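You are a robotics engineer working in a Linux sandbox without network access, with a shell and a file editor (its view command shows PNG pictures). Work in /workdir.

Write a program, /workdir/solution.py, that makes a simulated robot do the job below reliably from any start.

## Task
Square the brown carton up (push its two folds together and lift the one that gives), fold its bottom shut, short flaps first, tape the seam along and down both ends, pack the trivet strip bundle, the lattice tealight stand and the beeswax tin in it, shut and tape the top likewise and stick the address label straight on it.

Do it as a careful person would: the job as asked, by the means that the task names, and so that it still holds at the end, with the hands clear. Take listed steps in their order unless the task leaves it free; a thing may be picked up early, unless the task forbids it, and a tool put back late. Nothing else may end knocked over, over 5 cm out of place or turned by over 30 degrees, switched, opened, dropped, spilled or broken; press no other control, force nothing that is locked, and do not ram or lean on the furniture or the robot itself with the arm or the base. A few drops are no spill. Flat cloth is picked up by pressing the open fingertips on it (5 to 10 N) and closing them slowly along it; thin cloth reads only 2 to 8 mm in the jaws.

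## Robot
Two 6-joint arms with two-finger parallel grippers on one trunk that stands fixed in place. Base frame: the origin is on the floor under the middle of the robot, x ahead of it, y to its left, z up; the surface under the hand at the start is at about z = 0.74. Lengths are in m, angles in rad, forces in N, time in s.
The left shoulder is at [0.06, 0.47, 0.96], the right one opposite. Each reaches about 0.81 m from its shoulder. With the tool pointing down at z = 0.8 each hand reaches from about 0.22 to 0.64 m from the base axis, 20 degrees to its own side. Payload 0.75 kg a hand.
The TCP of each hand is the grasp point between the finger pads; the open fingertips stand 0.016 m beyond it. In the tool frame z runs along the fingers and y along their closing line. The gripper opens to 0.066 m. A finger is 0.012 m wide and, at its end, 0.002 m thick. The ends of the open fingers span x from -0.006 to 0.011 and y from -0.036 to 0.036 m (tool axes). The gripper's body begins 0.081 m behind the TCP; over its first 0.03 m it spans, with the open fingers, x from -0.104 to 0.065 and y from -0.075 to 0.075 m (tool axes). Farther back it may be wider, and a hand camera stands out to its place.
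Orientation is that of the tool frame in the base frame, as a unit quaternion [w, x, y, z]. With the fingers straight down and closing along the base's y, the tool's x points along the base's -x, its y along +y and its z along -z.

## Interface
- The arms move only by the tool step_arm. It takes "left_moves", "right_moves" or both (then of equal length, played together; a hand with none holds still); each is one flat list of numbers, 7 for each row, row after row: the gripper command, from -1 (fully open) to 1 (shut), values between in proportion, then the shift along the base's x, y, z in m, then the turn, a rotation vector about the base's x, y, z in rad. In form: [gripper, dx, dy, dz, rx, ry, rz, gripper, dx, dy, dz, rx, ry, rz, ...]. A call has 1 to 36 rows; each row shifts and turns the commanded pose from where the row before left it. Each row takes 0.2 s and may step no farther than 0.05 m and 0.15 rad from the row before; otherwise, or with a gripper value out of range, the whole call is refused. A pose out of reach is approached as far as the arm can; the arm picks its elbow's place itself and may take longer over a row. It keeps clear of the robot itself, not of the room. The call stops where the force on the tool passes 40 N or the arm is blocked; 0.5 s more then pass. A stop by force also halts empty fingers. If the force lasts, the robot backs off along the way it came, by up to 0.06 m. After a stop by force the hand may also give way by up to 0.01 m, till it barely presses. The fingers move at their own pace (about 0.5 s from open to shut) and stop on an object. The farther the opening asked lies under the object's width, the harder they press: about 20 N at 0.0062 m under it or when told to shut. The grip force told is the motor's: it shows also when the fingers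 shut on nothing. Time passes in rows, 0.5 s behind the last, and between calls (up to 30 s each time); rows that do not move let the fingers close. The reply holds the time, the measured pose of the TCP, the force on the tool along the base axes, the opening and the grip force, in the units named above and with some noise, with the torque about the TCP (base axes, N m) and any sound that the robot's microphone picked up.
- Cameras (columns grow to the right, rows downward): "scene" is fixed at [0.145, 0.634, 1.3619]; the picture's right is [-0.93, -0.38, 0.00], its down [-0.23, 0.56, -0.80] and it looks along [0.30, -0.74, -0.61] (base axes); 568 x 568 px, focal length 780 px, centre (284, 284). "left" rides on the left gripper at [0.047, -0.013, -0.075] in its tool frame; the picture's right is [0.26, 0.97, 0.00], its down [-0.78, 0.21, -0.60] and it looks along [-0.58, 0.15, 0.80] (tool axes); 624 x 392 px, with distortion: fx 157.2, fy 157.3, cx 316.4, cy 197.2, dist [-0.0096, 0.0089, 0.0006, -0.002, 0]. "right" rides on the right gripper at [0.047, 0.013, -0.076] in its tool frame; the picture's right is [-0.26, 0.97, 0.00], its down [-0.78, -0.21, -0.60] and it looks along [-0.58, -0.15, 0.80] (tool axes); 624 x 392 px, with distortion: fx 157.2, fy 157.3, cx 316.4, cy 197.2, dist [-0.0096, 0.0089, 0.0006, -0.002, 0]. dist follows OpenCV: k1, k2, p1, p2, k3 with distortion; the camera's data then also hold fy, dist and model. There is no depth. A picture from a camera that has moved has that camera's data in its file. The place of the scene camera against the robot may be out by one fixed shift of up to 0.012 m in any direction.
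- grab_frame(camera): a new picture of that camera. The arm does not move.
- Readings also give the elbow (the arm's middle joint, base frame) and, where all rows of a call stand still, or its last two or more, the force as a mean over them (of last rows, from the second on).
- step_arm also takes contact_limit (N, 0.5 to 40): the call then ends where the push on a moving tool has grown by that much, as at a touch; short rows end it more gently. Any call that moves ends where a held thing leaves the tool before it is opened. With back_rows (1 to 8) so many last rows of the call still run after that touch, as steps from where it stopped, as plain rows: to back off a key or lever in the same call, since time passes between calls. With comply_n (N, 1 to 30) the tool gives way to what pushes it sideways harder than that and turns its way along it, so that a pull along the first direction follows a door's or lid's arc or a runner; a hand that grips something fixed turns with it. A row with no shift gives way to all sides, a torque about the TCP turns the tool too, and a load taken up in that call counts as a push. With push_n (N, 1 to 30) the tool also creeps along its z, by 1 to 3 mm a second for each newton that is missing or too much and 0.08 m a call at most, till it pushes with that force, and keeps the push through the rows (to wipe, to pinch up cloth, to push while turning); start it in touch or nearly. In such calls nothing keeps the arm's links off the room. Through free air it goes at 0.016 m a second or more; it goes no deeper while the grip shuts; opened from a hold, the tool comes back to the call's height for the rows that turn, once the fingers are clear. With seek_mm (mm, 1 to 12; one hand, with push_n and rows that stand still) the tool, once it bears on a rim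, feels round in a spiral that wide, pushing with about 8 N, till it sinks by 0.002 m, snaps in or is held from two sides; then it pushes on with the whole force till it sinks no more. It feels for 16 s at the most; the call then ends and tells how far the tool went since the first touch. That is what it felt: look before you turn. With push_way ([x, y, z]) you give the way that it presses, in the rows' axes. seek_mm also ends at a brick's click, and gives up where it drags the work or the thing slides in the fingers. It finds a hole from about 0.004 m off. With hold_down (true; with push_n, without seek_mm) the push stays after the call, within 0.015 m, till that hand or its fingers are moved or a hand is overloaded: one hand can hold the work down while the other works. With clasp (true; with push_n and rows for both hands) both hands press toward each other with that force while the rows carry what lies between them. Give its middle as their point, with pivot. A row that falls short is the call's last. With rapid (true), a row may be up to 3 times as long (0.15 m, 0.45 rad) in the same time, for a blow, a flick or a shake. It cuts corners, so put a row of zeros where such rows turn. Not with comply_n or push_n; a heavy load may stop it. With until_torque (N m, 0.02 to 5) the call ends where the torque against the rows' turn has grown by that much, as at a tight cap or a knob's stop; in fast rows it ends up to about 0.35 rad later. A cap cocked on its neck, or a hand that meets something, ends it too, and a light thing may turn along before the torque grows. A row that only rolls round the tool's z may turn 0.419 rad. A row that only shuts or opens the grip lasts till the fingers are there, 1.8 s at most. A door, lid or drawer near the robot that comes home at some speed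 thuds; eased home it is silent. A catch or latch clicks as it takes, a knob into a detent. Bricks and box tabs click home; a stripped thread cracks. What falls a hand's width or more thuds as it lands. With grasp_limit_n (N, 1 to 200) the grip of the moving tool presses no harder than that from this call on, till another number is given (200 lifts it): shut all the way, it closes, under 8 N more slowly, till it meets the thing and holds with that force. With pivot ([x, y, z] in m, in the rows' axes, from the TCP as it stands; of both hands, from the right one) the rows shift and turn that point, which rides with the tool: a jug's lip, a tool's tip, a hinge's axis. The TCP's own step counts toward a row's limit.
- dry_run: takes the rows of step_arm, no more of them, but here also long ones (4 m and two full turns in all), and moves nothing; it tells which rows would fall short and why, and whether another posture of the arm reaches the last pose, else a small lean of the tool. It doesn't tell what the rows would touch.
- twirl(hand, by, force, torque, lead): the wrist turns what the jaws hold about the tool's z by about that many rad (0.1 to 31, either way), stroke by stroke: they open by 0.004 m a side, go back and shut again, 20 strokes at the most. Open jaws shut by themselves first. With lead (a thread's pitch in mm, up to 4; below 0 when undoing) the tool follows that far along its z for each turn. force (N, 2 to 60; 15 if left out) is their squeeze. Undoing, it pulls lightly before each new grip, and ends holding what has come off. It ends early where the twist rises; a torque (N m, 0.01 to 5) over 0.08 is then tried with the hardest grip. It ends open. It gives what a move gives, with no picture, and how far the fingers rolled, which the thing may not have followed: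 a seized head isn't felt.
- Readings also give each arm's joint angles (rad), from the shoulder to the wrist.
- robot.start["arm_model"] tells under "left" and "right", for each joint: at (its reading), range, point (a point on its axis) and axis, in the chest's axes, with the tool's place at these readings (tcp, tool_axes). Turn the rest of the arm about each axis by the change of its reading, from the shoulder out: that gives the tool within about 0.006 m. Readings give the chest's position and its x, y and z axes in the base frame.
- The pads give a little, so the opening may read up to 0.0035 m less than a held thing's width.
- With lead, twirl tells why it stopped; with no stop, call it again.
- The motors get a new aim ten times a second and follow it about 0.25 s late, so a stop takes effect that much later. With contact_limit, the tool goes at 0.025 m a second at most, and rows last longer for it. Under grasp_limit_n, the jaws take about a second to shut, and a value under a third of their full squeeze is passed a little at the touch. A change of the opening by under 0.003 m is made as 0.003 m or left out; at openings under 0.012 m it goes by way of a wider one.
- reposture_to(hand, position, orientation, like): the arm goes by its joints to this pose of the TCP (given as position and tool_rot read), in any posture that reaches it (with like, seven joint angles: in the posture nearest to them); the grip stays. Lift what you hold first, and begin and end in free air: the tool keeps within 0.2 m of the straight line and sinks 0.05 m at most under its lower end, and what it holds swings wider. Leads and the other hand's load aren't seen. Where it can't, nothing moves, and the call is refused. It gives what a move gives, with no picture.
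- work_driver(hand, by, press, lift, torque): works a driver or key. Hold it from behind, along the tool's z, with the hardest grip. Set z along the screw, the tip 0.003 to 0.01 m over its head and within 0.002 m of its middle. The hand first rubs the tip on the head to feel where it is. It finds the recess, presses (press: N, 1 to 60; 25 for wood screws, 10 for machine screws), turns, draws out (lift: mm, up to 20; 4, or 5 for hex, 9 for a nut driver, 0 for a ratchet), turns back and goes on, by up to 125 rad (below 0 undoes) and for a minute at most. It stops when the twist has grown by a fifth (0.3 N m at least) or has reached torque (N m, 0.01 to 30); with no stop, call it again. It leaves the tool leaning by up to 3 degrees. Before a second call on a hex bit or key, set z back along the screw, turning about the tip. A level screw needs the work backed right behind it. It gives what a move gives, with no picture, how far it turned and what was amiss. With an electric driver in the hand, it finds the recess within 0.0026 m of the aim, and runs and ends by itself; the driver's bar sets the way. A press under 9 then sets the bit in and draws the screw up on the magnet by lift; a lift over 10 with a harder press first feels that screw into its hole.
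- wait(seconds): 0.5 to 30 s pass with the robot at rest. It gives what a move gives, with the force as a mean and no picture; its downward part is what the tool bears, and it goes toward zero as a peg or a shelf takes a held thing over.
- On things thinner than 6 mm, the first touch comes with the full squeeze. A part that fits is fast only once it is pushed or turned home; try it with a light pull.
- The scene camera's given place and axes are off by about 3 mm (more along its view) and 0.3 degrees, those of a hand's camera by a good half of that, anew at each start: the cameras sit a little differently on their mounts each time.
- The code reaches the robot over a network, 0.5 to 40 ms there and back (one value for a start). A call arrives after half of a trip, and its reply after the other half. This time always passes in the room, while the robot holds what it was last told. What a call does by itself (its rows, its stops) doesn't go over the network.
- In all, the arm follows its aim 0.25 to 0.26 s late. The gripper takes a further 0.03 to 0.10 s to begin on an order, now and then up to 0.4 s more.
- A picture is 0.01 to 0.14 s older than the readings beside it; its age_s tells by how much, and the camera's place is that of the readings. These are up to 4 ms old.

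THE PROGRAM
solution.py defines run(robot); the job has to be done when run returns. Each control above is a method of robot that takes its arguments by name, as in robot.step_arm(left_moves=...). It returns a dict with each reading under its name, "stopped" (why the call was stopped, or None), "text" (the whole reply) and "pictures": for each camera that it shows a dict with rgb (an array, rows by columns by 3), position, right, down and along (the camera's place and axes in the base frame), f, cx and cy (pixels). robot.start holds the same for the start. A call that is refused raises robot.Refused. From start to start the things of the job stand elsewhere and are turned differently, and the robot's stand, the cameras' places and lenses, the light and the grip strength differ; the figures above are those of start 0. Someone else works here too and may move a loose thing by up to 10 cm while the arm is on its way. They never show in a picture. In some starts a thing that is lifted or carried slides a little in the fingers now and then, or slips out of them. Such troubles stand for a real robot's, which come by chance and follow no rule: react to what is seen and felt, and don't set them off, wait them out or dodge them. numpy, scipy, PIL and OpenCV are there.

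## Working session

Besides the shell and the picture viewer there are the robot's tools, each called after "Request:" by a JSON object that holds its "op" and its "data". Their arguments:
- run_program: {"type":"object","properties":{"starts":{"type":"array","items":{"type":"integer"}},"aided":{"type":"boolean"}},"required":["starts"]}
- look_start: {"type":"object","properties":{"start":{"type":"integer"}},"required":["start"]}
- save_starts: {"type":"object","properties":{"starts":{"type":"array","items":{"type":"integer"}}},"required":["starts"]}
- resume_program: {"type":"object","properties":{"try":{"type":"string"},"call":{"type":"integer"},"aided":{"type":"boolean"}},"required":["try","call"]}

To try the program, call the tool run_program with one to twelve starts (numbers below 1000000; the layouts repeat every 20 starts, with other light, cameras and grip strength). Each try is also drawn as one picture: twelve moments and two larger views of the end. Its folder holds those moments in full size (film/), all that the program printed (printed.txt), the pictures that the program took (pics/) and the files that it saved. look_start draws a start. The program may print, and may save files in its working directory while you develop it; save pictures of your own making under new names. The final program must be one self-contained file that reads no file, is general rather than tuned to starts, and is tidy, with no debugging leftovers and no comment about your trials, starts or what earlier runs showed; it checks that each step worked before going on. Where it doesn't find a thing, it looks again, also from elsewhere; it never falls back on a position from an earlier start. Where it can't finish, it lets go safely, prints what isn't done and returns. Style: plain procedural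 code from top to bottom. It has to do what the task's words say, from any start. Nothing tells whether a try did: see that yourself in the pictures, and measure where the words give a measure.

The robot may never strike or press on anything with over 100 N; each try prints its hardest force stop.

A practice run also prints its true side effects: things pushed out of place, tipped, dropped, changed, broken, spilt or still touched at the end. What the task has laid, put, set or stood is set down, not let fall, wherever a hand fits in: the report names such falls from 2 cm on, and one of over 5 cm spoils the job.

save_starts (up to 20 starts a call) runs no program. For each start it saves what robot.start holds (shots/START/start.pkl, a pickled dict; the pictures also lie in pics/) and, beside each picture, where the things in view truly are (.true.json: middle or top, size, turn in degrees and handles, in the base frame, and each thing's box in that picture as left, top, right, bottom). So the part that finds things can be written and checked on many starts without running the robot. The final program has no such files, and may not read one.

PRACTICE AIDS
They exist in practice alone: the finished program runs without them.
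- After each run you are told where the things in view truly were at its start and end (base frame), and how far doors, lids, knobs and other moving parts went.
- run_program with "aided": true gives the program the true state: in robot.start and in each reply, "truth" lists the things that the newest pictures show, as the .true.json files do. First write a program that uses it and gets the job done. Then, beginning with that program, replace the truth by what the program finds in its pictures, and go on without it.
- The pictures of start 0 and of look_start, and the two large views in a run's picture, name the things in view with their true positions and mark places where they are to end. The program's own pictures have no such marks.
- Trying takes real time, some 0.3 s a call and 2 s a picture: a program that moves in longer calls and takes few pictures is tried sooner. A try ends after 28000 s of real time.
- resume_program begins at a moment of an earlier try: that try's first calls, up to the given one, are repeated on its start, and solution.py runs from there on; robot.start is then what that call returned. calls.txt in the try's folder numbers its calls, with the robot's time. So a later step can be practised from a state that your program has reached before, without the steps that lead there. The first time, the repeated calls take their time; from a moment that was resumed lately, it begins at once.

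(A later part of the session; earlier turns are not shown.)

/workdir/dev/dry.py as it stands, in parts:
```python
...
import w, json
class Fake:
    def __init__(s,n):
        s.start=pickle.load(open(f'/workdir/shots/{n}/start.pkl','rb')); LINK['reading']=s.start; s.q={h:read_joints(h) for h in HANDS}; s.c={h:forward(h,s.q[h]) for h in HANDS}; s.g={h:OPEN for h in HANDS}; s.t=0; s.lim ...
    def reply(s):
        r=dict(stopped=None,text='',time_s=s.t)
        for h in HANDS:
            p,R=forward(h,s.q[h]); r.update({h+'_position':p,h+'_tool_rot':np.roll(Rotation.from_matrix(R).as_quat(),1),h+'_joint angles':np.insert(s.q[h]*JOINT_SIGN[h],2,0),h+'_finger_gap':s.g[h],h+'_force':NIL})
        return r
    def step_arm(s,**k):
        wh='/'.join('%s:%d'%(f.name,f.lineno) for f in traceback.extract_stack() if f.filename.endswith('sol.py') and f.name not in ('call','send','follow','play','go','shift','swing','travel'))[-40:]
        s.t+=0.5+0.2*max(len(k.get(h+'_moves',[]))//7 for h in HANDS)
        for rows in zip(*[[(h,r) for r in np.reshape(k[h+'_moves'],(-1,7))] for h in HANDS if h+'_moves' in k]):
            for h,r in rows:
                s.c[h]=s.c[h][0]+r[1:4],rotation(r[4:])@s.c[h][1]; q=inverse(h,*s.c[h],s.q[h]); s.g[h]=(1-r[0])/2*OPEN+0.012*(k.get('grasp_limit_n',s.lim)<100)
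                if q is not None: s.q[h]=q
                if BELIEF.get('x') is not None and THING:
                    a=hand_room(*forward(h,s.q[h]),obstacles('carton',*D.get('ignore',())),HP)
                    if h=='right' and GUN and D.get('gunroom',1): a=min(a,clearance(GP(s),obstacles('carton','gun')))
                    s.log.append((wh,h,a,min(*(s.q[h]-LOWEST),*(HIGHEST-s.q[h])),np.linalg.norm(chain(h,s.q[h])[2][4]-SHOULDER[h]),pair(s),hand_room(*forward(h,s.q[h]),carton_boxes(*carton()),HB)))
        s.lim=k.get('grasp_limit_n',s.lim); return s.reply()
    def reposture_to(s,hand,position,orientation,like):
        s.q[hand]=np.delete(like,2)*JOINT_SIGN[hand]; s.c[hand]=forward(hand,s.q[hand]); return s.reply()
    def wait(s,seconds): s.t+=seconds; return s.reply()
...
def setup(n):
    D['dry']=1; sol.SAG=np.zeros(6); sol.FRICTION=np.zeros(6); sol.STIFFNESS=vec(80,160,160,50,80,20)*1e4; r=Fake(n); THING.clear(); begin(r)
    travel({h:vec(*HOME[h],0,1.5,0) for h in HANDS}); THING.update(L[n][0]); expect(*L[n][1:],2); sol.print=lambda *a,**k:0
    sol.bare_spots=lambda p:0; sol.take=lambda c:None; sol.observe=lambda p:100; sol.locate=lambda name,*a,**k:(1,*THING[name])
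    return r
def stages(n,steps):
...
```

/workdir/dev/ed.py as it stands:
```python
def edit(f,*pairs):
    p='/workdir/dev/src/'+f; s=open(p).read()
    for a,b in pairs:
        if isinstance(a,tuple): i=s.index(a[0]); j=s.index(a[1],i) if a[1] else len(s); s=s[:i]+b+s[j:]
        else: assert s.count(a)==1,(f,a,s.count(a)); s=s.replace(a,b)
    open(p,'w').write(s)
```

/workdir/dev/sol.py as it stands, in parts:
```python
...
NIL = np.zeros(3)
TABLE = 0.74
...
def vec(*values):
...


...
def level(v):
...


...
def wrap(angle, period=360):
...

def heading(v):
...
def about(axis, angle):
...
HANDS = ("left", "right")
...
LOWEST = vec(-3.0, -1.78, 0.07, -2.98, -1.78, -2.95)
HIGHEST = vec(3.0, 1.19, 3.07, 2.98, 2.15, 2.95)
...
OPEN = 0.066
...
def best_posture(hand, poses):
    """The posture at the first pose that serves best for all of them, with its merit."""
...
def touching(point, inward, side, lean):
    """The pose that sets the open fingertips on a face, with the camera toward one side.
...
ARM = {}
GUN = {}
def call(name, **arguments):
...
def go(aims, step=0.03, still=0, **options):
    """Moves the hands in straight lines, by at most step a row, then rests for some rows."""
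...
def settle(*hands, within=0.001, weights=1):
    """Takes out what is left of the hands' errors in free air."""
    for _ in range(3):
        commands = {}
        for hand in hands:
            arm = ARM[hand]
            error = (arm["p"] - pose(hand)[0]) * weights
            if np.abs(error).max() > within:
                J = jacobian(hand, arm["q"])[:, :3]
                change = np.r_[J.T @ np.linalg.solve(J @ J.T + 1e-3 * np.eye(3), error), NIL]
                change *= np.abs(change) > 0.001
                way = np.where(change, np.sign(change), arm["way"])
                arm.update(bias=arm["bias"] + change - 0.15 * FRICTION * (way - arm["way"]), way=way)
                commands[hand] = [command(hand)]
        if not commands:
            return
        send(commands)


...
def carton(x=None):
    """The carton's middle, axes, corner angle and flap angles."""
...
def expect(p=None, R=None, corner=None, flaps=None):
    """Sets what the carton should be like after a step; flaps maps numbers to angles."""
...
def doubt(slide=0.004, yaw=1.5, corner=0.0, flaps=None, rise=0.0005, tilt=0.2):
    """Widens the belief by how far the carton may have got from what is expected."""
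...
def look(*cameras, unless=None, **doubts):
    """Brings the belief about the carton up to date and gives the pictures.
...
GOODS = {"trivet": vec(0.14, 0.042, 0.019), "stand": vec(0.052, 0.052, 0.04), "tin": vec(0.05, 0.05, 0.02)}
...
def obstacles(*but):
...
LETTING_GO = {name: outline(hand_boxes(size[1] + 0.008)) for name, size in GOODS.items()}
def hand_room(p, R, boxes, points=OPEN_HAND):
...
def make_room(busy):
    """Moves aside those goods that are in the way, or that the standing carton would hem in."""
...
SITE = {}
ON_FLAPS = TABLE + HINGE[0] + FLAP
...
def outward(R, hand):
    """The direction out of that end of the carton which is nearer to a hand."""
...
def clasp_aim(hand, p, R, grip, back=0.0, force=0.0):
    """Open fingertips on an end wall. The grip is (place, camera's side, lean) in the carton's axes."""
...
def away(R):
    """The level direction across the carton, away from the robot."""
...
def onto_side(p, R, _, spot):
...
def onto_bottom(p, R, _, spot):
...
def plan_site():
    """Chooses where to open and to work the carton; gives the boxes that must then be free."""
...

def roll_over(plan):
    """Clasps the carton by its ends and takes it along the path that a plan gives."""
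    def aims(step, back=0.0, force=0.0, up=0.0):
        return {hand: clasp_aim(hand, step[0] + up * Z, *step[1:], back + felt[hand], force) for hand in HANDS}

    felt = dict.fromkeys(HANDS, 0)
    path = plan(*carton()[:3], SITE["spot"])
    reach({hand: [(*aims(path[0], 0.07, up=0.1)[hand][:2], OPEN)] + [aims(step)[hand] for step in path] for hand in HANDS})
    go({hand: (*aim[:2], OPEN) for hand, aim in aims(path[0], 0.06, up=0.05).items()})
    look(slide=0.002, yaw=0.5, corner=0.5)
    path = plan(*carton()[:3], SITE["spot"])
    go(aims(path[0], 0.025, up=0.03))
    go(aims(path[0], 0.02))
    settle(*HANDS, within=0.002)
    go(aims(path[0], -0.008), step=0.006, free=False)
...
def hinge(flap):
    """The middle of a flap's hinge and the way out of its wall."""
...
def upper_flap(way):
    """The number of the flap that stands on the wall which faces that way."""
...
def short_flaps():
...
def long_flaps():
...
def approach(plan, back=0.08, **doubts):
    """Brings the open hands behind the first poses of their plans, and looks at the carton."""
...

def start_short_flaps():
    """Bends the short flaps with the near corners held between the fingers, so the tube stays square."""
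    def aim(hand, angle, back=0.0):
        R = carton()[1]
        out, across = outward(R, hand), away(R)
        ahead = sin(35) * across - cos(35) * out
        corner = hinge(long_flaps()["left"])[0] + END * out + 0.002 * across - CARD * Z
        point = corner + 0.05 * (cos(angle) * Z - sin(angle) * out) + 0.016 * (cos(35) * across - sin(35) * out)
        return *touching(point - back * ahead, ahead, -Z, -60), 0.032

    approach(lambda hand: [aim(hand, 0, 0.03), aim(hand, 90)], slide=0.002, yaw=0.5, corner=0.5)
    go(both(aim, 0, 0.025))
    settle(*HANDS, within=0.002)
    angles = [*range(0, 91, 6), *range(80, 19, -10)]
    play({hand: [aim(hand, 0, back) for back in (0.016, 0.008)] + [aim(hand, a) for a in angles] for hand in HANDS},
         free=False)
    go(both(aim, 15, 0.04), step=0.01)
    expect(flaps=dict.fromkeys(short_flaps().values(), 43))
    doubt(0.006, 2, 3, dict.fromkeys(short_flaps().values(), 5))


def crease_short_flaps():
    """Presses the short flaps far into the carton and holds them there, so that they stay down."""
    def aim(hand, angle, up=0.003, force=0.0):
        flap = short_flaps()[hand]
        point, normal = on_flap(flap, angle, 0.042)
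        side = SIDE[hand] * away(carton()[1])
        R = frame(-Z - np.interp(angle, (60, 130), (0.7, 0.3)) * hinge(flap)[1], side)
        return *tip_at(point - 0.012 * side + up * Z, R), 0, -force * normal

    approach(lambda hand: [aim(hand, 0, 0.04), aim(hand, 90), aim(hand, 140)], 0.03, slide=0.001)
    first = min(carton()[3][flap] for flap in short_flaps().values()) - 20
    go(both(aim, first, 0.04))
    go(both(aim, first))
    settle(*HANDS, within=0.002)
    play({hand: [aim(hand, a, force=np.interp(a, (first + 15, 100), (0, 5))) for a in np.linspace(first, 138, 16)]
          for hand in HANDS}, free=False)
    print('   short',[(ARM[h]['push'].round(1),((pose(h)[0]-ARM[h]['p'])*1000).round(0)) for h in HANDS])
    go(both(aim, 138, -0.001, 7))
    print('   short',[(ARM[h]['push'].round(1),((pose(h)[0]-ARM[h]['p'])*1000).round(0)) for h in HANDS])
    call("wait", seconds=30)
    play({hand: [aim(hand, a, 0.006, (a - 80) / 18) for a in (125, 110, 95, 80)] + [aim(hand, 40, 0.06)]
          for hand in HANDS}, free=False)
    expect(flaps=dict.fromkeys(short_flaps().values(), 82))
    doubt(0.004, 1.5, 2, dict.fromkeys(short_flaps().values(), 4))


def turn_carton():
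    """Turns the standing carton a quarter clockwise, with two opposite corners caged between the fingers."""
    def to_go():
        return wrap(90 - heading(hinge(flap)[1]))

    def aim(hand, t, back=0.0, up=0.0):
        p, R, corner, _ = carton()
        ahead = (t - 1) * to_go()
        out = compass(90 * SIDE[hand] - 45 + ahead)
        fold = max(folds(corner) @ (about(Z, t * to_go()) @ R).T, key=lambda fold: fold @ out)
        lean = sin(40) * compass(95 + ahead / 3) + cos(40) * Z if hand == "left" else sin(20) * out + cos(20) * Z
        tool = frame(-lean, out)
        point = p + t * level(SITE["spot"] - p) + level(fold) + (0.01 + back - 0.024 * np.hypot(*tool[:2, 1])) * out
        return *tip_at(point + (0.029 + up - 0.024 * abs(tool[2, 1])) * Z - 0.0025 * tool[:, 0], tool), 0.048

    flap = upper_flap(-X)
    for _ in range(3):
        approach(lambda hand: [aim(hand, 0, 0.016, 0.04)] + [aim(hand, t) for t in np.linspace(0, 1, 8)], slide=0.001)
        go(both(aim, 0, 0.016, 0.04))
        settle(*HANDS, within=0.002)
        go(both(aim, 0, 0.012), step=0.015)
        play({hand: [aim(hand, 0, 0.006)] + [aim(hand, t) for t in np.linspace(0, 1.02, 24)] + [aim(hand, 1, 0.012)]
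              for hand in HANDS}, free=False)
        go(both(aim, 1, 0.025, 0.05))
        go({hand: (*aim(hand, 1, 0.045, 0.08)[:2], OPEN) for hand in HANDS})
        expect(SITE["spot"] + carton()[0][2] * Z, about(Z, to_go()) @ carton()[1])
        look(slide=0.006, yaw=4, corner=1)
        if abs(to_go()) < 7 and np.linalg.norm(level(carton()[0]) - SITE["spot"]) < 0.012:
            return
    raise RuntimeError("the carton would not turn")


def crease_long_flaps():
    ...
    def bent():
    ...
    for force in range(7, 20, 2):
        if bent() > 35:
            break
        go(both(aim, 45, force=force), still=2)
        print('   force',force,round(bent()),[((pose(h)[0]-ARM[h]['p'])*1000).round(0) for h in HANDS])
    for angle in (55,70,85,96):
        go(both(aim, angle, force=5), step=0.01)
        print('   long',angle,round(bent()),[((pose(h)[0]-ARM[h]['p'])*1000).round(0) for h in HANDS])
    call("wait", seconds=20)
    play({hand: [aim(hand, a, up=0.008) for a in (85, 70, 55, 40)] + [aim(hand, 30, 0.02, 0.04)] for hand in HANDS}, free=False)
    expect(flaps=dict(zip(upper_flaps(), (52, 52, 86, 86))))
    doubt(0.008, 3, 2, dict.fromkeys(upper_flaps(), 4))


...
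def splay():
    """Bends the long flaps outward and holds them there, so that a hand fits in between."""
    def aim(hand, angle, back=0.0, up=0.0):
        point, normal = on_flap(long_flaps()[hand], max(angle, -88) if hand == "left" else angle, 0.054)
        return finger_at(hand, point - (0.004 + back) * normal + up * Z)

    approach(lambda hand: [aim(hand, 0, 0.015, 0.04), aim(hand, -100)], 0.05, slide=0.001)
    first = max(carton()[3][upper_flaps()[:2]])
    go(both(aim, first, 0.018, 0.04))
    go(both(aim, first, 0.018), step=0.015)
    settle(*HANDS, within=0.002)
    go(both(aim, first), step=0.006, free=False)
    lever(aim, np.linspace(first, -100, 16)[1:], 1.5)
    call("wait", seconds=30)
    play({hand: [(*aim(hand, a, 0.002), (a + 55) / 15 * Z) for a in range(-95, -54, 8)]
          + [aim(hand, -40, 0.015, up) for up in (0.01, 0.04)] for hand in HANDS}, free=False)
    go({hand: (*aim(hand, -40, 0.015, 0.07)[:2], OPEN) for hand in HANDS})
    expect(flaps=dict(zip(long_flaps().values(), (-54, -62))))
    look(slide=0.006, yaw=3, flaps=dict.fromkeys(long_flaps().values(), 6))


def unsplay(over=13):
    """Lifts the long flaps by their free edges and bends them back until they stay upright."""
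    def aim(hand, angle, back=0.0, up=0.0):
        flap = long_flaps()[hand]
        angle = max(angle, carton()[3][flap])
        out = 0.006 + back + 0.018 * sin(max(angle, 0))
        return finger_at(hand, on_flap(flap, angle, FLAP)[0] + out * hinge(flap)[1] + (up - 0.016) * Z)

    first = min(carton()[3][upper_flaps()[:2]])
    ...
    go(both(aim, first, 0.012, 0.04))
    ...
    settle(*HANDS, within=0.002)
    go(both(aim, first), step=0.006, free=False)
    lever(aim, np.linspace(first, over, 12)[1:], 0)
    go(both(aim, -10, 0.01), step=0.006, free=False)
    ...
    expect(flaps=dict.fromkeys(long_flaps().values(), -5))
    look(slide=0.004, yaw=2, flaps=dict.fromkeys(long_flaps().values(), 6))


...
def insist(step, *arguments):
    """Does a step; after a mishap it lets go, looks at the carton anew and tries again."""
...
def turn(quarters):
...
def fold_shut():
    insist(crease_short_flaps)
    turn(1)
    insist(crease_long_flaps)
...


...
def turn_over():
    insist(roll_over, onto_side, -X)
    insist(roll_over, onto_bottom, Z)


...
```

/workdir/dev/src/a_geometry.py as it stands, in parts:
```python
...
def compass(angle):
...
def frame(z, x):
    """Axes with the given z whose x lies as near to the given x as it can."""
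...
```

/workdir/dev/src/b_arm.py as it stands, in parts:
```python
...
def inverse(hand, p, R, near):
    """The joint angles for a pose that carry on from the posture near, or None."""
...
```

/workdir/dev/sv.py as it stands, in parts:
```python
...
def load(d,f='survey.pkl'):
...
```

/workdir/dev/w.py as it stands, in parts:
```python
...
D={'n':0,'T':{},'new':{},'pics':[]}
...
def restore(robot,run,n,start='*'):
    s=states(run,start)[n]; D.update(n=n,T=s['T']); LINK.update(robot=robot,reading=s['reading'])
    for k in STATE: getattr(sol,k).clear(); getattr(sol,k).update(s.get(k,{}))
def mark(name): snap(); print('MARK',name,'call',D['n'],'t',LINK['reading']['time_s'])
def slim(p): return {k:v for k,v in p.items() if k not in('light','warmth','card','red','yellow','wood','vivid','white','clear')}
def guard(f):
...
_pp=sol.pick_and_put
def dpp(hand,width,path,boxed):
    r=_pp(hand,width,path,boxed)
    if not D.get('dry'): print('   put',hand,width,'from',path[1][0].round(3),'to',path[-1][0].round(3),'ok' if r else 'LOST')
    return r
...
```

```bash
cd /workdir/dev; cat > /tmp/e1.py <<'EOF'
import sys; sys.path.insert(0,'/workdir/dev')
from ed import edit
edit('f_carton.py',
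('''def roll_over(plan):
    """Clasps the carton by its ends and takes it along the path that a plan gives."""''',
'''def roll_over(plan, top):
    """Clasps the carton by its ends and rolls it as a plan says, so that its top faces the given way."""'''),
('''    felt = dict.fromkeys(HANDS, 0)
    path = plan(''','''    if carton()[1][:, 2] @ top > 0.7:
        return
    felt = dict.fromkeys(HANDS, 0)
    path = plan('''),
)
edit('g_flaps.py',
('''def start_short_flaps():''','''def check_flaps(flaps, low, high):
    angles = carton()[3][list(flaps)]
    if angles.min() < low or angles.max() > high:
        raise RuntimeError(f"flaps rest at {angles.round()} degrees, not between {low} and {high}")


def start_short_flaps():'''),
('''    expect(flaps=dict.fromkeys(short_flaps().values(), 82))
    doubt(0.004, 1.5, 2, dict.fromkeys(short_flaps().values(), 4))
''','''    go({hand: (*aim(hand, 40, 0.08)[:2], OPEN) for hand in HANDS})
    expect(flaps=dict.fromkeys(short_flaps().values(), 84))
    look(corner=2, flaps=dict.fromkeys(short_flaps().values(), 4))
    check_flaps(short_flaps().values(), 77, 110)
'''),
('''def turn_carton():
    """Turns the standing carton a quarter clockwise, with two opposite corners caged between the fingers."""
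    def to_go():
        return wrap(90 - heading(hinge(flap)[1]))
''','''def turn_carton(flap):
    """Turns the carton clockwise till a flap faces left, with two corners caged between the fingers."""
    def to_go():
        return wrap(90 - heading(hinge(flap)[1]))

    def there():
        return abs(to_go()) < 7 and np.linalg.norm(level(carton()[0]) - SITE["spot"]) < 0.012
'''),
('''    flap = upper_flap(-X)
    for _ in range(3):
        approach(''','''    for _ in range(3):
        if there():
            return
        approach('''),
('''        if abs(to_go()) < 7 and np.linalg.norm(level(carton()[0]) - SITE["spot"]) < 0.012:
            return
    raise RuntimeError("the carton would not turn")''','''    if not there():
        raise RuntimeError("the carton would not turn")'''),
('''    call("wait", seconds=20)
''','''    if bent() < 78:
        raise RuntimeError("the long flaps would not go down")
    call("wait", seconds=20)
'''),
)
edit('i_pack.py',
('''    look(slide=0.006, yaw=3, flaps=dict.fromkeys(long_flaps().values(), 6))
''','''    look(slide=0.006, yaw=3, flaps=dict.fromkeys(long_flaps().values(), 6))
    check_flaps(long_flaps().values(), -90, -38)
'''),
('def unsplay(over=13):','def unsplay():'),
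('np.linspace(first, over, 12)','np.linspace(first, 13, 12)'),
('''    look(slide=0.004, yaw=2, flaps=dict.fromkeys(long_flaps().values(), 6))
''','''    look(slide=0.004, yaw=3, flaps=dict.fromkeys(long_flaps().values(), 6))
    check_flaps(long_flaps().values(), -20, 20)
'''),
)
edit('z_run.py',('insist(roll_over, onto_side, -X)','insist(roll_over, onto_side, X)'),
('''    insist(crease_short_flaps)
    turn(1)''','''    insist(turn_carton, upper_flap(Y))
    insist(crease_short_flaps)
    turn(1)''') if 0 else ('insist(roll_over, onto_bottom, Z)','insist(roll_over, onto_bottom, Z)'))
EOF
python3 /tmp/e1.py && ./build
python3 - <<'EOF'
p='/workdir/dev/w.py'; s=open(p).read()
s=s.replace('''def dpp(hand,width,path,boxed):
    r=_pp(hand,width,path,boxed)
    if not D.get('dry'): print('   put',hand,width,''','''def dpp(hand,name,path,target):
    r=_pp(hand,name,path,target)
    if not D.get('dry'): print('   put',hand,name,''')
s=s.replace('''getattr(sol,k).update(s.get(k,{}))
''','''getattr(sol,k).update(s.get(k,{}))
    for h in HANDS: ARM[h].setdefault('load',[])
''')
s+='''
def dprint(*a,**k):
    print(*a,**k)
    if a and isinstance(a[0],str) and a[0].startswith(('Trying again','Stopped')):
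        print('   RETRY at call',D['n'],[(t.name,t.lineno) for t in traceback.extract_tb(sys.exc_info()[2]) if t.filename.endswith('sol.py')][1:])
sol.print=dprint
'''
open(p,'w').write(s)
p='/workdir/dev/s'; s=open(p).read()
s=s.replace("ABORT|STOP|","ABORT|STOP|Trying again|Stopped|")
open(p,'w').write(s)
p='/workdir/dev/dry.py'; s=open(p).read()
s=s.replace("class Fake:\n","class Fake:\n    class Refused(Exception): pass\n")
s=s.replace("sol.observe=lambda p:100;","sol.fit_carton=lambda p:1; sol.fit_label=lambda *a:NIL; GUN.clear();")
open(p,'w').write(s)
EOF
cat > /workdir/dev/dall.py <<'EOF'
"""whole job on the fake robot"""
import sys; sys.path.insert(0,'/workdir/dev')
from dry import *
D['warn']=0.003
notes=[]
_pp=sol.pick_and_put
def pp(hand,n,path,target):
    D['ignore']=(n,); B=obstacles(n)
    notes.append('%s:%s(%.2f,%.2f) %d/%d lean%d'%(hand[0],n[:3],*path[-1][0][:2],hand_room(*path[1],B)*1000,hand_room(*path[-1],B,LETTING_GO[n])*1000,np.degrees(np.arccos(-path[1][1][2,2])))); return _pp(hand,n,path,target)
sol.pick_and_put=pp
def wrapn(f,ign=()):
    def g():
        notes.clear(); D['ignore']=ign; f(); return ' '.join(notes)
    return g
def shut():
    sol.print=lambda *a,**k:0
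sol.insist=lambda step,*a:step(*a)
ALL=dict(room=wrapn(lambda:make_room(plan_site())),open=wrapn(open_folds),stand=wrapn(lambda:roll_over(onto_flaps,-Z)),bottom=wrapn(sol.fold_bottom),tape=wrapn(sol.tape_seam,('gun',)),over=wrapn(sol.turn_over),fill=wrapn(sol.fill),top=wrapn(sol.fold_shut,tuple(GOODS)),tape2=wrapn(sol.tape_seam,('gun',*GOODS)),label=wrapn(stick_label,('label',*GOODS)))
if __name__=='__main__':
    for n in map(int,sys.argv[1:]): stages(n,list(ALL.items()))
EOF
cd /workdir; time python3 dev/dall.py 0 | tr '|' '\n'
```

```text
 0 
room room 40l lim 0.25 r 0.59 hh 324 body 100 l:sta(0.42,0.05) 49/37 lean0 
open room 8r lim 0.15 r 0.59 hh 30 body 82  
stand room 15l lim 0.05 r 0.46 hh 200 body 62  
bottom room 52r lim 0.05 r 0.58 hh 21 body 8  
tape room 52r lim 0.09 r 0.58 hh 129 body 39  
over room 16l lim -0.00 r 0.45 hh 200 body 75  
fill room 12r lim 0.18 r 0.59 hh 21 body 8 l:tri(0.30,0.03) 15/21 lean0 r:tri(0.34,-0.19) 15/7 lean0 r:tin(0.28,-0.13) 12/11 lean19 l:sta(0.26,0.03) 32/26 lean0 r:sta(0.28,-0.20) 18/11 lean9 
top room -4l lim 0.24 r 0.56 hh 44 body -1 @old_shut:2098/turn:2085/turn_carton:1603  
tape2 room -4l lim 0.24 r 0.56 hh 105 body 37 @ape_seam:2108/turn:2085/turn_carton:1603  
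label room 93r lim 0.12 r 0.55 hh 34 body 14  (17s)
real	0m17.634s
user	0m17.550s
sys	0m0.122s
```

```bash
cd /workdir; sed -i 's/^def shut():/def unpack():\n    for g in GOODS: THING.pop(g)\ndef shut():/; s/top=wrapn(sol.fold_shut,tuple(GOODS))/up=unpack,top=wrapn(sol.fold_shut)/' dev/dall.py; export OMP_NUM_THREADS=1 OPENBLAS_NUM_THREADS=1; (python3 dev/dall.py 1 2 3 4 5 6 7 8 9 > /tmp/a1.txt &  python3 dev/dall.py 10 11 12 13 14 15 16 17 18 19 > /tmp/a2.txt; wait); cat /tmp/a1.txt /tmp/a2.txt | python3 -c "
import sys,re
for l in sys.stdin:
    P=l.split('|'); o=P[0]
    for p in P[1:]:
        m=re.match(r'(\w+) room (\S+?)([lr]) lim (\S+) r (\S+) hh (\S+) body (\S+)(.*)',p)
        if 'FAIL' in p or float(m[2])<3 or float(m[4])<-0.01 or float(m[6])<10 or m[1] in('room','fill'): o+='\n     '+p.strip()[:330]
    print(o)
"
```

```text
 1  
     fill room -3r lim 0.18 r 0.59 hh 21 body 3 @fill:2120/unsplay:1894/lever:1852 l:tri(0.30,0.09) 26/22 lean0 r:tri(0.34,-0.19) 13/5 lean19 r:tin(0.28,-0.13) 19/11 lean19 r:sta(0.28,-0.20) 4/7 lean19
     top room -4l lim 0.24 r 0.56 hh 43 body -1 @old_shut:2098/turn:2085/turn_carton:1603
     tape2 room -4l lim 0.24 r 0.56 hh 105 body 37 @ape_seam:2108/turn:2085/turn_carton:1603
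 2  
     open room 1l lim 0.21 r 0.59 hh 29 body 81 @open_folds:1419
     fill room 16r lim 0.17 r 0.59 hh 20 body 3 l:tri(0.40,0.06) 17/21 lean0 r:tri(0.34,-0.19) 12/5 lean19 r:tin(0.28,-0.13) 47/11 lean19 l:sta(0.26,0.03) 36/20 lean19 r:sta(0.28,-0.20) 22/11 lean9
     top room -4l lim 0.24 r 0.56 hh 45 body -1 @old_shut:2098/turn:2085/turn_carton:1603
     tape2 room -4l lim 0.24 r 0.56 hh 105 body 38 @ape_seam:2108/turn:2085/turn_carton:1603
 3 
     room room 2r lim 0.02 r 0.59 hh 354 body 66 @/bring:1238/carry:1161/pick_and_put:1190 r:sta(0.48,0.04) 5/10 lean29
     fill room 17r lim 0.17 r 0.59 hh 20 body 3 l:tri(0.32,0.07) 25/22 lean0 r:tri(0.34,-0.19) 13/4 lean19 r:tin(0.28,-0.13) 15/7 lean9 l:sta(0.26,0.02) 28/17 lean9 r:sta(0.29,-0.20) 17/15 lean9
     top room -4l lim 0.24 r 0.56 hh 44 body -1 @old_shut:2098/turn:2085/turn_carton:1603
     tape2 room -4l lim 0.24 r 0.56 hh 105 body 37 @ape_seam:2108/turn:2085/turn_carton:1603
 4 
     room room 22l lim 0.17 r 0.59 hh 285 body 100 l:tri(0.48,0.01) 76/25 lean19 r:sta(0.28,0.01) 36/49 lean0 l:sta(0.48,0.11) 49/19 lean0
     open room 2l lim 0.12 r 0.59 hh 30 body 81 @open_folds:1419
     fill room 18r lim 0.18 r 0.59 hh 20 body 7 l:tri(0.30,0.03) 17/22 lean19 r:tri(0.34,-0.19) 19/7 lean0 l:tin(0.26,0.03) 88/29 lean0 r:tin(0.28,-0.13) 7/8 lean19 l:sta(0.26,0.04) 24/26 lean0 r:sta(0.29,-0.20) 26/15 lean9
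     top room -4l lim 0.24 r 0.56 hh 45 body -1 @old_shut:2098/turn:2085/turn_carton:1603
     tape2 room -4l lim 0.24 r 0.56 hh 106 body 37 @ape_seam:2108/turn:2085/turn_carton:1603
 5  open FAIL the flat carton would not slide into place [('g', 109), ('open_folds', 1409)] (1s)

 6 
     room room 18l lim 0.10 r 0.59 hh 300 body 65 l:tin(0.30,0.10) 38/18 lean0 r:sta(0.52,0.00) 45/66 lean29
     open room -0l lim 0.29 r 0.58 hh 31 body 82 @open_folds:1419
     fill room 17r lim 0.17 r 0.59 hh 20 body 7 l:tin(0.26,0.02) 18/20 lean0 r:tin(0.28,-0.13) 6/8 lean19 l:tri(0.28,0.02) 34/19 lean0 r:tri(0.34,-0.19) 19/7 lean0 l:sta(0.28,0.02) 23/30 lean29 r:sta(0.28,-0.20) 12/15 lean19
     top room -4l lim 0.24 r 0.56 hh 44 body -1 @old_shut:2098/turn:2085/turn_carton:1603
     tape2 room -4l lim 0.24 r 0.56 hh 105 body 38 @ape_seam:2108/turn:2085/turn_carton:1603
 7 
     room room 26l lim -0.03 r 0.59 hh 310 body 40 l:tri(0.30,0.19) 19/31 lean9 r:sta(0.48,0.00) 20/31 lean39 open FAIL the flat carton would not slide into place [('g', 109), ('open_folds', 1409)] (3s)
 8 
     room room 20r lim 0.12 r 0.59 hh 270 body 72 r:tri(0.42,0.00) 15/32 lean9 r:sta(0.40,0.10) 43/29 lean29
     open room 2l lim 0.14 r 0.48 hh 207 body 82 @open_folds:1419
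     stand room 18l lim -0.01 r 0.47 hh 201 body 77  bottom FAIL the left hand cannot reach [ 0.46 -0.09  0.97] [('fold_bottom', 2103), ('fold_shut', 2096)] (5s)
 9 
     room room 37r lim 0.11 r 0.59 hh 345 body 65 r:sta(0.52,0.02) 46/33 lean29
     open room 1l lim 0.37 r 0.47 hh 207 body 82 @open_folds:1419
     fill room 10r lim 0.04 r 0.60 hh 21 body 1 l:tri(0.26,0.12) 32/13 lean0 r:tri(0.34,-0.19) 10/4 lean19 r:tin(0.28,-0.13) 35/11 lean19 r:sta(0.30,0.02) 11/24 lean29 r:sta(0.29,-0.20) 27/11 lean9
     top room -4l lim 0.24 r 0.56 hh 45 body -2 @old_shut:2098/turn:2085/turn_carton:1603
     tape2 room -4l lim 0.24 r 0.56 hh 105 body 37 @ape_seam:2108/turn:2085/turn_carton:1603
10 
     room room 7l lim 0.39 r 0.50 hh 447 body 47 l:sta(0.26,0.20) 37/26 lean0 l:tri(0.36,0.22) 6/19 lean29
     fill room 6r lim 0.09 r 0.59 hh 19 body 3 l:tri(0.30,0.11) 12/34 lean0 r:tri(0.34,-0.13) 13/4 lean19 l:tin(0.26,0.09) 11/23 lean0 r:tin(0.28,-0.07) 6/7 lean9 l:sta(0.26,0.09) 31/25 lean0 r:sta(0.28,-0.14) 6/10 lean9
     top room -4l lim 0.30 r 0.54 hh 44 body -1 @old_shut:2098/turn:2085/turn_carton:1603
     tape2 room -4l lim 0.38 r 0.54 hh 105 body 38 @ape_seam:2108/turn:2085/turn_carton:1603
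11 
     room room 22r lim 0.05 r 0.59 hh 292 body 66 l:tri(0.38,0.06) 30/60 lean0 r:tin(0.26,0.04) 19/23 lean0 r:sta(0.50,0.00) 36/27 lean29
     open room 0l lim 0.42 r 0.45 hh 207 body 82 @open_folds:1419
     fill room 16r lim 0.13 r 0.60 hh 19 body 3 l:tri(0.32,0.10) 20/29 lean0 r:tri(0.34,-0.19) 20/5 lean19 r:tin(0.28,-0.13) 13/11 lean19 l:sta(0.26,0.04) 10/25 lean19 r:sta(0.28,-0.20) 27/11 lean9
     top room -4l lim 0.24 r 0.56 hh 45 body -1 @old_shut:2098/turn:2085/turn_carton:1603
     tape2 room -4l lim 0.24 r 0.56 hh 105 body 38 @ape_seam:2108/turn:2085/turn_carton:1603
12 
     room room 51l lim 0.37 r 0.53 hh 396 body 96 l:tin(0.30,0.09) 52/52 lean0
     open room -2l lim 0.35 r 0.48 hh 205 body 82 @open_folds:1441
     stand room -4r lim 0.07 r 0.45 hh 199 body 51 @roll_over:1465
     fill room 12l lim 0.19 r 0.59 hh 20 body 8 l:tri(0.30,0.19) 33/28 lean0 l:tri(0.36,0.05) 24/15 lean0 r:tin(0.28,-0.12) 7/8 lean19 l:tri(0.26,0.05) 10/13 lean0 r:tri(0.34,-0.18) 13/7 lean0 l:sta(0.26,0.05) 36/29 lean0 r:sta(0.29,-0.19) 28/15 lean9
     top room -4l lim 0.27 r 0.55 hh 45 body -1 @old_shut:2098/turn:2085/turn_carton:1603
     tape2 room -4l lim 0.27 r 0.55 hh 105 body 38 @ape_seam:2108/turn:2085/turn_carton:1603
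13  open FAIL the flat carton would not slide into place [('g', 109), ('open_folds', 1409)] (1s)

14 
     room room 22r lim 0.02 r 0.60 hh 271 body 69 l:tin(0.36,0.07) 59/38 lean0 r:sta(0.40,0.13) 29/18 lean29 open FAIL the flat carton would not slide into place [('g', 109), ('open_folds', 1409)] (3s)
15 
     room room 13l lim 0.01 r 0.59 hh 362 body 81 l:sta(0.38,0.10) 54/58 lean0 l:tin(0.58,0.08) 13/19 lean29
     stand room 21l lim 0.02 r 0.47 hh 198 body 39  bottom FAIL the left hand cannot reach [ 0.46 -0.09  0.97] [('fold_bottom', 2103), ('fold_shut', 2096)] (4s)
16 
     room room 15l lim 0.11 r 0.59 hh 266 body 91 l:tri(0.34,0.08) 20/51 lean0 r:sta(0.26,0.14) 51/16 lean19 l:tin(0.26,0.02) 32/17 lean0
     open room 2l lim 0.18 r 0.46 hh 207 body 82 @open_folds:1419
     fill room 14r lim 0.18 r 0.59 hh 20 body 3 l:tri(0.32,0.08) 35/17 lean0 r:tri(0.34,-0.19) 18/4 lean19 r:tin(0.28,-0.13) 9/11 lean19 l:sta(0.26,0.03) 31/24 lean0 r:sta(0.28,-0.20) 14/11 lean9
     top room -4l lim 0.24 r 0.56 hh 44 body -1 @old_shut:2098/turn:2085/turn_carton:1603
     tape2 room -4l lim 0.24 r 0.56 hh 105 body 38 @ape_seam:2108/turn:2085/turn_carton:1603
17 
     room room 22r lim 0.05 r 0.60 hh 233 body 80 l:tri(0.40,0.05) 42/25 lean9 l:sta(0.28,0.13) 43/47 lean0 r:tin(0.30,0.05) 47/20 lean9
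     open room 1l lim 0.27 r 0.51 hh 205 body 82 @open_folds:1419
     stand room -4r lim 0.02 r 0.47 hh 200 body 59 @roll_over:1465
     tape room 14r lim 0.05 r 0.59 hh 128 body 39  over FAIL the right hand cannot work at [ 0.38 -0.38  0.96] [('turn_over', 2113), ('<lambda>', 19)] (8s)
18 
     room room 16l lim 0.02 r 0.59 hh 367 body 82 l:sta(0.54,-0.01) 17/17 lean39 open FAIL the flat carton would not slide into place [('g', 109), ('open_folds', 1409)] (2s)
19 
     room room 14r lim 0.03 r 0.60 hh 225 body 74 r:sta(0.32,0.16) 16/49 lean29
     fill room 16r lim 0.14 r 0.59 hh 20 body 3 l:tri(0.36,0.03) 15/16 lean19 r:tri(0.34,-0.19) 16/4 lean19 r:tin(0.28,-0.13) 19/11 lean19 l:sta(0.26,0.04) 85/26 lean0 r:sta(0.28,-0.20) 22/11 lean9
     top room -4l lim 0.24 r 0.56 hh 45 body -1 @old_shut:2098/turn:2085/turn_carton:1603
     tape2 room -4l lim 0.24 r 0.56 hh 105 body 37 @ape_seam:2108/turn:2085/turn_carton:1603
```

```bash
cd /workdir; cat > /tmp/d11.py <<'EOF'
import sys; sys.path.insert(0,'/workdir/dev')
from dry import *
for n in range(20):
    r=setup(n); plan_site(); p,R,_,_=carton(); goal,slant=SITE['flat']
    turn = wrap(90 + slant - heading(R[:, 0]), 180)
    def path(hand,p,turn,far,lean,dx):
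        out = outward(R, hand)
        spot = far * out + dx * away(R)
        return [touching(level(p + t * (goal - p)) + about(Z, t * turn) @ spot + (TABLE + 0.01) * Z,
                         -Z, about(Z, t * turn) @ out, lean) for t in np.linspace(0, 1, 15)]
    print(n,p[:2].round(2),'goal',goal[:2],slant,'turn',round(turn),'spot',SITE['spot'][:2],[ (round(best_posture('left',path('left',q,turn,0.135,14,np.clip(0.28 - q[0], -0.02, 0.04)))[0],2)) for q in (p,goal)],
      [round(best_posture('left',path('left',goal,turn,far,14,dx))[0],2) for far,dx in((0.15,-0.02),(0.135,-0.04),(0.15,-0.04),(0.16,-0.045))])
EOF
python3 /tmp/d11.py; grep -n "" dev/sol.py | sed -n '1419p;1441p;1465p;1603p'
```

```text
0 [ 0.41 -0.23] goal [ 0.32 -0.21] 0 turn 11 spot [ 0.32 -0.17] [-inf, np.float64(0.17)] [np.float64(0.22), np.float64(0.23), np.float64(0.27), np.float64(0.31)]
1 [ 0.26 -0.23] goal [ 0.32 -0.23] 0 turn 13 spot [ 0.32 -0.17] [np.float64(0.05), np.float64(0.04)] [np.float64(0.12), np.float64(0.13), np.float64(0.19), np.float64(0.23)]
2 [ 0.36 -0.18] goal [ 0.32 -0.21] 0 turn 4 spot [ 0.32 -0.17] [np.float64(0.23), np.float64(0.22)] [np.float64(0.27), np.float64(0.26), np.float64(0.31), np.float64(0.32)]
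3 [ 0.4  -0.22] goal [ 0.32 -0.21] 0 turn 7 spot [ 0.32 -0.17] [-inf, np.float64(0.2)] [np.float64(0.25), np.float64(0.25), np.float64(0.29), np.float64(0.32)]
4 [ 0.37 -0.38] goal [ 0.32 -0.19] 0 turn 22 spot [ 0.32 -0.17] [-inf, np.float64(0.14)] [np.float64(0.18), np.float64(0.22), np.float64(0.25), np.float64(0.29)]
5 [ 0.29 -0.17] goal [ 0.32 -0.25] 0 turn -11 spot [ 0.32 -0.17] [np.float64(0.01), np.float64(0.03)] [np.float64(0.13), np.float64(0.09), np.float64(0.17), np.float64(0.22)]
6 [ 0.42 -0.26] goal [ 0.32 -0.19] 0 turn -21 spot [ 0.32 -0.17] [-inf, np.float64(0.31)] [np.float64(0.32), np.float64(0.32), np.float64(0.32), np.float64(0.32)]
7 [ 0.42 -0.3 ] goal [ 0.32 -0.25] 0 turn -14 spot [ 0.31 -0.17] [-inf, np.float64(0.03)] [np.float64(0.13), np.float64(0.09), np.float64(0.17), np.float64(0.22)]
8 [ 0.3  -0.27] goal [ 0.32 -0.25] 0 turn -3 spot [ 0.32 -0.19] [-inf, np.float64(0.03)] [np.float64(0.13), np.float64(0.09), np.float64(0.17), np.float64(0.22)]
9 [ 0.38 -0.22] goal [ 0.32 -0.23] 0 turn 0 spot [ 0.32 -0.17] [np.float64(0.05), np.float64(0.15)] [np.float64(0.22), np.float64(0.19), np.float64(0.25), np.float64(0.29)]
10 [ 0.42 -0.06] goal [ 0.32 -0.13] 0 turn 0 spot [ 0.32 -0.11] [np.float64(0.32), np.float64(0.32)] [np.float64(0.32), np.float64(0.32), np.float64(0.32), np.float64(0.32)]
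11 [ 0.34 -0.26] goal [ 0.32 -0.21] 0 turn -3 spot [ 0.32 -0.17] [-inf, np.float64(0.24)] [np.float64(0.29), np.float64(0.27), np.float64(0.32), np.float64(0.32)]
12 [ 0.35 -0.21] goal [ 0.32 -0.19] -8 turn 2 spot [ 0.32 -0.16] [np.float64(0.1), np.float64(0.25)] [np.float64(0.3), np.float64(0.3), np.float64(0.32), np.float64(0.32)]
13 [ 0.42 -0.19] goal [ 0.32 -0.25] -8 turn -16 spot [ 0.32 -0.17] [np.float64(-inf), np.float64(-inf)] [np.float64(0.06), np.float64(0.05), np.float64(0.13), np.float64(0.19)]
14 [ 0.35 -0.25] goal [ 0.31 -0.21] 0 turn 27 spot [ 0.32 -0.17] [-inf, -inf] [np.float64(0.04), np.float64(0.11), np.float64(0.15), np.float64(0.2)]
15 [ 0.34 -0.18] goal [ 0.32 -0.21] 0 turn -2 spot [ 0.32 -0.19] [np.float64(0.24), np.float64(0.24)] [np.float64(0.29), np.float64(0.27), np.float64(0.32), np.float64(0.32)]
16 [ 0.43 -0.32] goal [ 0.32 -0.21] 0 turn 0 spot [ 0.32 -0.17] [-inf, np.float64(0.23)] [np.float64(0.29), np.float64(0.27), np.float64(0.32), np.float64(0.32)]
17 [ 0.42 -0.3 ] goal [ 0.32 -0.23] -8 turn 2 spot [ 0.31 -0.19] [-inf, np.float64(0.07)] [np.float64(0.14), np.float64(0.15), np.float64(0.2), np.float64(0.25)]
18 [ 0.37 -0.25] goal [ 0.32 -0.25] 0 turn 21 spot [ 0.32 -0.17] [-inf, -inf] [-inf, -inf, -inf, np.float64(0.05)]
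19 [ 0.41 -0.3 ] goal [ 0.32 -0.21] 0 turn -11 spot [ 0.32 -0.17] [-inf, np.float64(0.24)] [np.float64(0.29), np.float64(0.27), np.float64(0.32), np.float64(0.32)]
1419:    go(both(beside, 0.015, TABLE - 0.008), step=0.005, free=False)
1441:    go({anchor: (base - 0.03 * u + 0.03 * Z,)})
1465:    go(aims(path[0], 0.02))
1603:        go(both(aim, 0, 0.012), step=0.015)
```

```bash
cd /workdir; cat > /tmp/d12.py <<'EOF'
import sys; sys.path.insert(0,'/workdir/dev')
from dry import *
r=setup(0)
for spot in (vec(.32,-.17,0),vec(.31,-.17,0),vec(.33,-.17,0),vec(.32,-.18,0),vec(.32,-.16,0),vec(.32,-.11,0)):
  for yaw in (0,6,-6):
    first=onto_side(spot+ON_FLAPS*Z,frame(-Z,compass(90+yaw)),90,spot); second=onto_bottom(first[-1][0],about(Z,yaw)@first[-1][1],90,spot)
    o=''
    for path in (first,second):
        for hand in HANDS:
            aims=[clasp_aim(hand,path[0][0]+0.1*Z,*path[0][1:],0.07)]+[clasp_aim(hand,*s) for s in path]+[clasp_aim(hand,path[-1][0]+0.1*Z,*path[-1][1:],0.08)]
            m,q=best_posture(hand,aims[:-1]); w=[]
            for k,a in enumerate(aims):
                q=inverse(hand,*a[:2],q); d=np.r_[q-LOWEST,HIGHEST-q,abs(q[4])-0.1]; w.append((d.min(),k,d.argmin()))
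            b=min(w); o+=' | %s %.2f k%d j%d q5 %.1f'%(hand[0],b[0],b[1],b[2],q[4])
    print(spot[:2],yaw,o)
EOF
python3 /tmp/d12.py
```

```text
[ 0.32 -0.17] 0  | l 0.32 k1 j7 q5 -1.2 | r 0.04 k19 j4 q5 -1.7 | l 0.33 k1 j7 q5 -1.0 | r 0.06 k0 j4 q5 -1.5
[ 0.32 -0.17] 6  | l 0.37 k1 j7 q5 -1.2 | r 0.01 k0 j4 q5 -1.7 | l 0.37 k1 j7 q5 -1.0 | r 0.01 k0 j4 q5 -1.5
[ 0.32 -0.17] -6  | l 0.26 k1 j7 q5 -1.2 | r 0.04 k19 j4 q5 -1.7 | l 0.28 k1 j7 q5 -1.0 | r 0.10 k0 j4 q5 -1.5
[ 0.31 -0.17] 0  | l 0.33 k1 j7 q5 -1.2 | r 0.04 k19 j4 q5 -1.7 | l 0.34 k1 j7 q5 -1.0 | r 0.06 k0 j4 q5 -1.5
[ 0.31 -0.17] 6  | l 0.38 k1 j7 q5 -1.2 | r 0.01 k0 j4 q5 -1.7 | l 0.38 k1 j7 q5 -1.0 | r 0.01 k0 j4 q5 -1.5
[ 0.31 -0.17] -6  | l 0.28 k1 j7 q5 -1.2 | r 0.04 k19 j4 q5 -1.7 | l 0.29 k1 j7 q5 -1.0 | r 0.10 k0 j4 q5 -1.5
[ 0.33 -0.17] 0  | l 0.31 k1 j7 q5 -1.2 | r 0.04 k19 j4 q5 -1.7 | l 0.32 k1 j7 q5 -1.0 | r 0.06 k0 j4 q5 -1.5
[ 0.33 -0.17] 6  | l 0.35 k1 j7 q5 -1.2 | r 0.00 k0 j4 q5 -1.7 | l 0.36 k1 j7 q5 -1.0 | r 0.01 k0 j4 q5 -1.5
[ 0.33 -0.17] -6  | l 0.24 k1 j7 q5 -1.2 | r 0.04 k19 j4 q5 -1.7 | l 0.26 k1 j7 q5 -1.0 | r 0.10 k0 j4 q5 -1.5
[ 0.32 -0.18] 0  | l 0.31 k1 j7 q5 -1.2 | r 0.02 k19 j4 q5 -1.8 | l 0.32 k1 j7 q5 -1.0 | r 0.04 k0 j4 q5 -1.6
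[ 0.32 -0.18] 6  | l 0.35 k1 j7 q5 -1.2 | r -0.01 k0 j4 q5 -1.8 | l 0.36 k1 j7 q5 -1.0 | r -0.01 k0 j4 q5 -1.6
[ 0.32 -0.18] -6  | l 0.25 k1 j7 q5 -1.2 | r 0.02 k19 j4 q5 -1.8 | l 0.26 k1 j7 q5 -1.0 | r 0.08 k0 j4 q5 -1.6
[ 0.32 -0.16] 0  | l 0.33 k1 j7 q5 -1.2 | r 0.06 k19 j4 q5 -1.7 | l 0.34 k1 j7 q5 -1.0 | r 0.07 k0 j4 q5 -1.5
[ 0.32 -0.16] 6  | l 0.38 k1 j7 q5 -1.2 | r 0.02 k0 j4 q5 -1.7 | l 0.39 k1 j7 q5 -1.0 | r 0.02 k0 j4 q5 -1.5
[ 0.32 -0.16] -6  | l 0.28 k1 j7 q5 -1.2 | r 0.06 k19 j4 q5 -1.7 | l 0.29 k1 j7 q5 -1.0 | r 0.11 k0 j4 q5 -1.5
[ 0.32 -0.11] 0  | l 0.39 k1 j7 q5 -1.3 | r 0.14 k19 j4 q5 -1.6 | l 0.40 k1 j7 q5 -1.1 | r 0.15 k0 j4 q5 -1.4
[ 0.32 -0.11] 6  | l 0.43 k1 j7 q5 -1.3 | r 0.10 k0 j4 q5 -1.6 | l 0.44 k1 j7 q5 -1.1 | r 0.11 k0 j4 q5 -1.4
[ 0.32 -0.11] -6  | l 0.34 k1 j7 q5 -1.3 | r 0.14 k19 j4 q5 -1.6 | l 0.35 k1 j7 q5 -1.1 | r 0.19 k0 j4 q5 -1.4
```

```bash
cd /workdir; python3 -c "
import pickle
s=pickle.load(open('shots/0/start.pkl','rb'))
for h in ('left','right'):
    print(h,[ (j['range']) for j in s['arm_model'][h]['joints']] if 'joints' in s['arm_model'][h] else s['arm_model'][h])
"; grep -rh "out of reach\|would meet" runs/0[6-8]*/printed.txt | cut -c1-330 | head
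```

```text
left {'at': [1.06116, 0.33423, 0.0, 1.12382, 0.00244, 1.70658, 1.05627], 'range': [[-3.05433, 3.05433], [-1.81514, 1.22173], [0.0, 0.0], [0.03491, 3.10669], [-3.05433, 3.05433], [-1.8326, 2.19911], [-3.05433, 3.05433]], 'point': [[0.06, 0.47, -0.048], [0.06, 0.47, 0.0], [0.06, 0.47, 0.0], [0.1354, 0.335, 0.2639], [0.2324, 0.1615, 0.2864], [0.2809, 0.0748, 0.2976], [0.2795, 0.0768, 0.1929]], 'axis': [[0.0, 0.0, -1.0], [0.8729, 0.4878, 0.0], [0.0, 0.0, 0.0], [0.8729, 0.4878, 0.0], [-0.4847, 0.8674, -0.1125], [0.8731, 0.4876, -0.0024], [0.0133, -0.019, 0.9997]], 'slides': [False, False, False, False, False, False, False], 'tcp': [0.2783, 0.0786, 0.0979], 'tool_axes': [[-0.9999, 0.0043, 0.0126], [0.0046, 0.9998, 0.0189], [-0.0125, 0.019, -0.9997]]}
right {'at': [0.68766, 0.31172, 0.0, 1.44007, 0.0, 1.41197, 0.68365], 'range': [[-3.05433, 3.05433], [-1.81514, 1.22173], [0.0, 0.0], [0.03491, 3.10669], [-3.05433, 3.05433], [-1.8326, 2.19911], [-3.05433, 3.05433]], 'point': [[0.06, -0.47, -0.0481], [0.06, -0.47, 0.0], [0.06, -0.47, 0.0], [0.1749, -0.3756, 0.2673], [0.3269, -0.2508, 0.2312], [0.403, -0.1883, 0.2132], [0.4012, -0.1898, 0.1085]], 'axis': [[0.0, 0.0, 1.0], [-0.6347, 0.7728, 0.0], [0.0, 0.0, 0.0], [-0.6347, 0.7728, 0.0], [0.7601, 0.6243, -0.1801], [-0.6347, 0.7728, -0.0001], [-0.0172, -0.0142, -0.9998]], 'slides': [False, False, False, False, False, False, False], 'tcp': [0.3996, -0.1912, 0.0135], 'tool_axes': [[-0.9999, -0.003, 0.0164], [-0.0032, 0.9999, -0.0142], [-0.0164, -0.0142, -0.9998]]}
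   SHORT 388 right hand o an: row 3 (row 3: the arm would meet the robot's body; short by 0.034 m and 0.105 rad)
   SHORT 393 left hand ou n: row 1 (row 1: the arm would meet the robot's body; short by 0.006 m and 0.0 rad)
```

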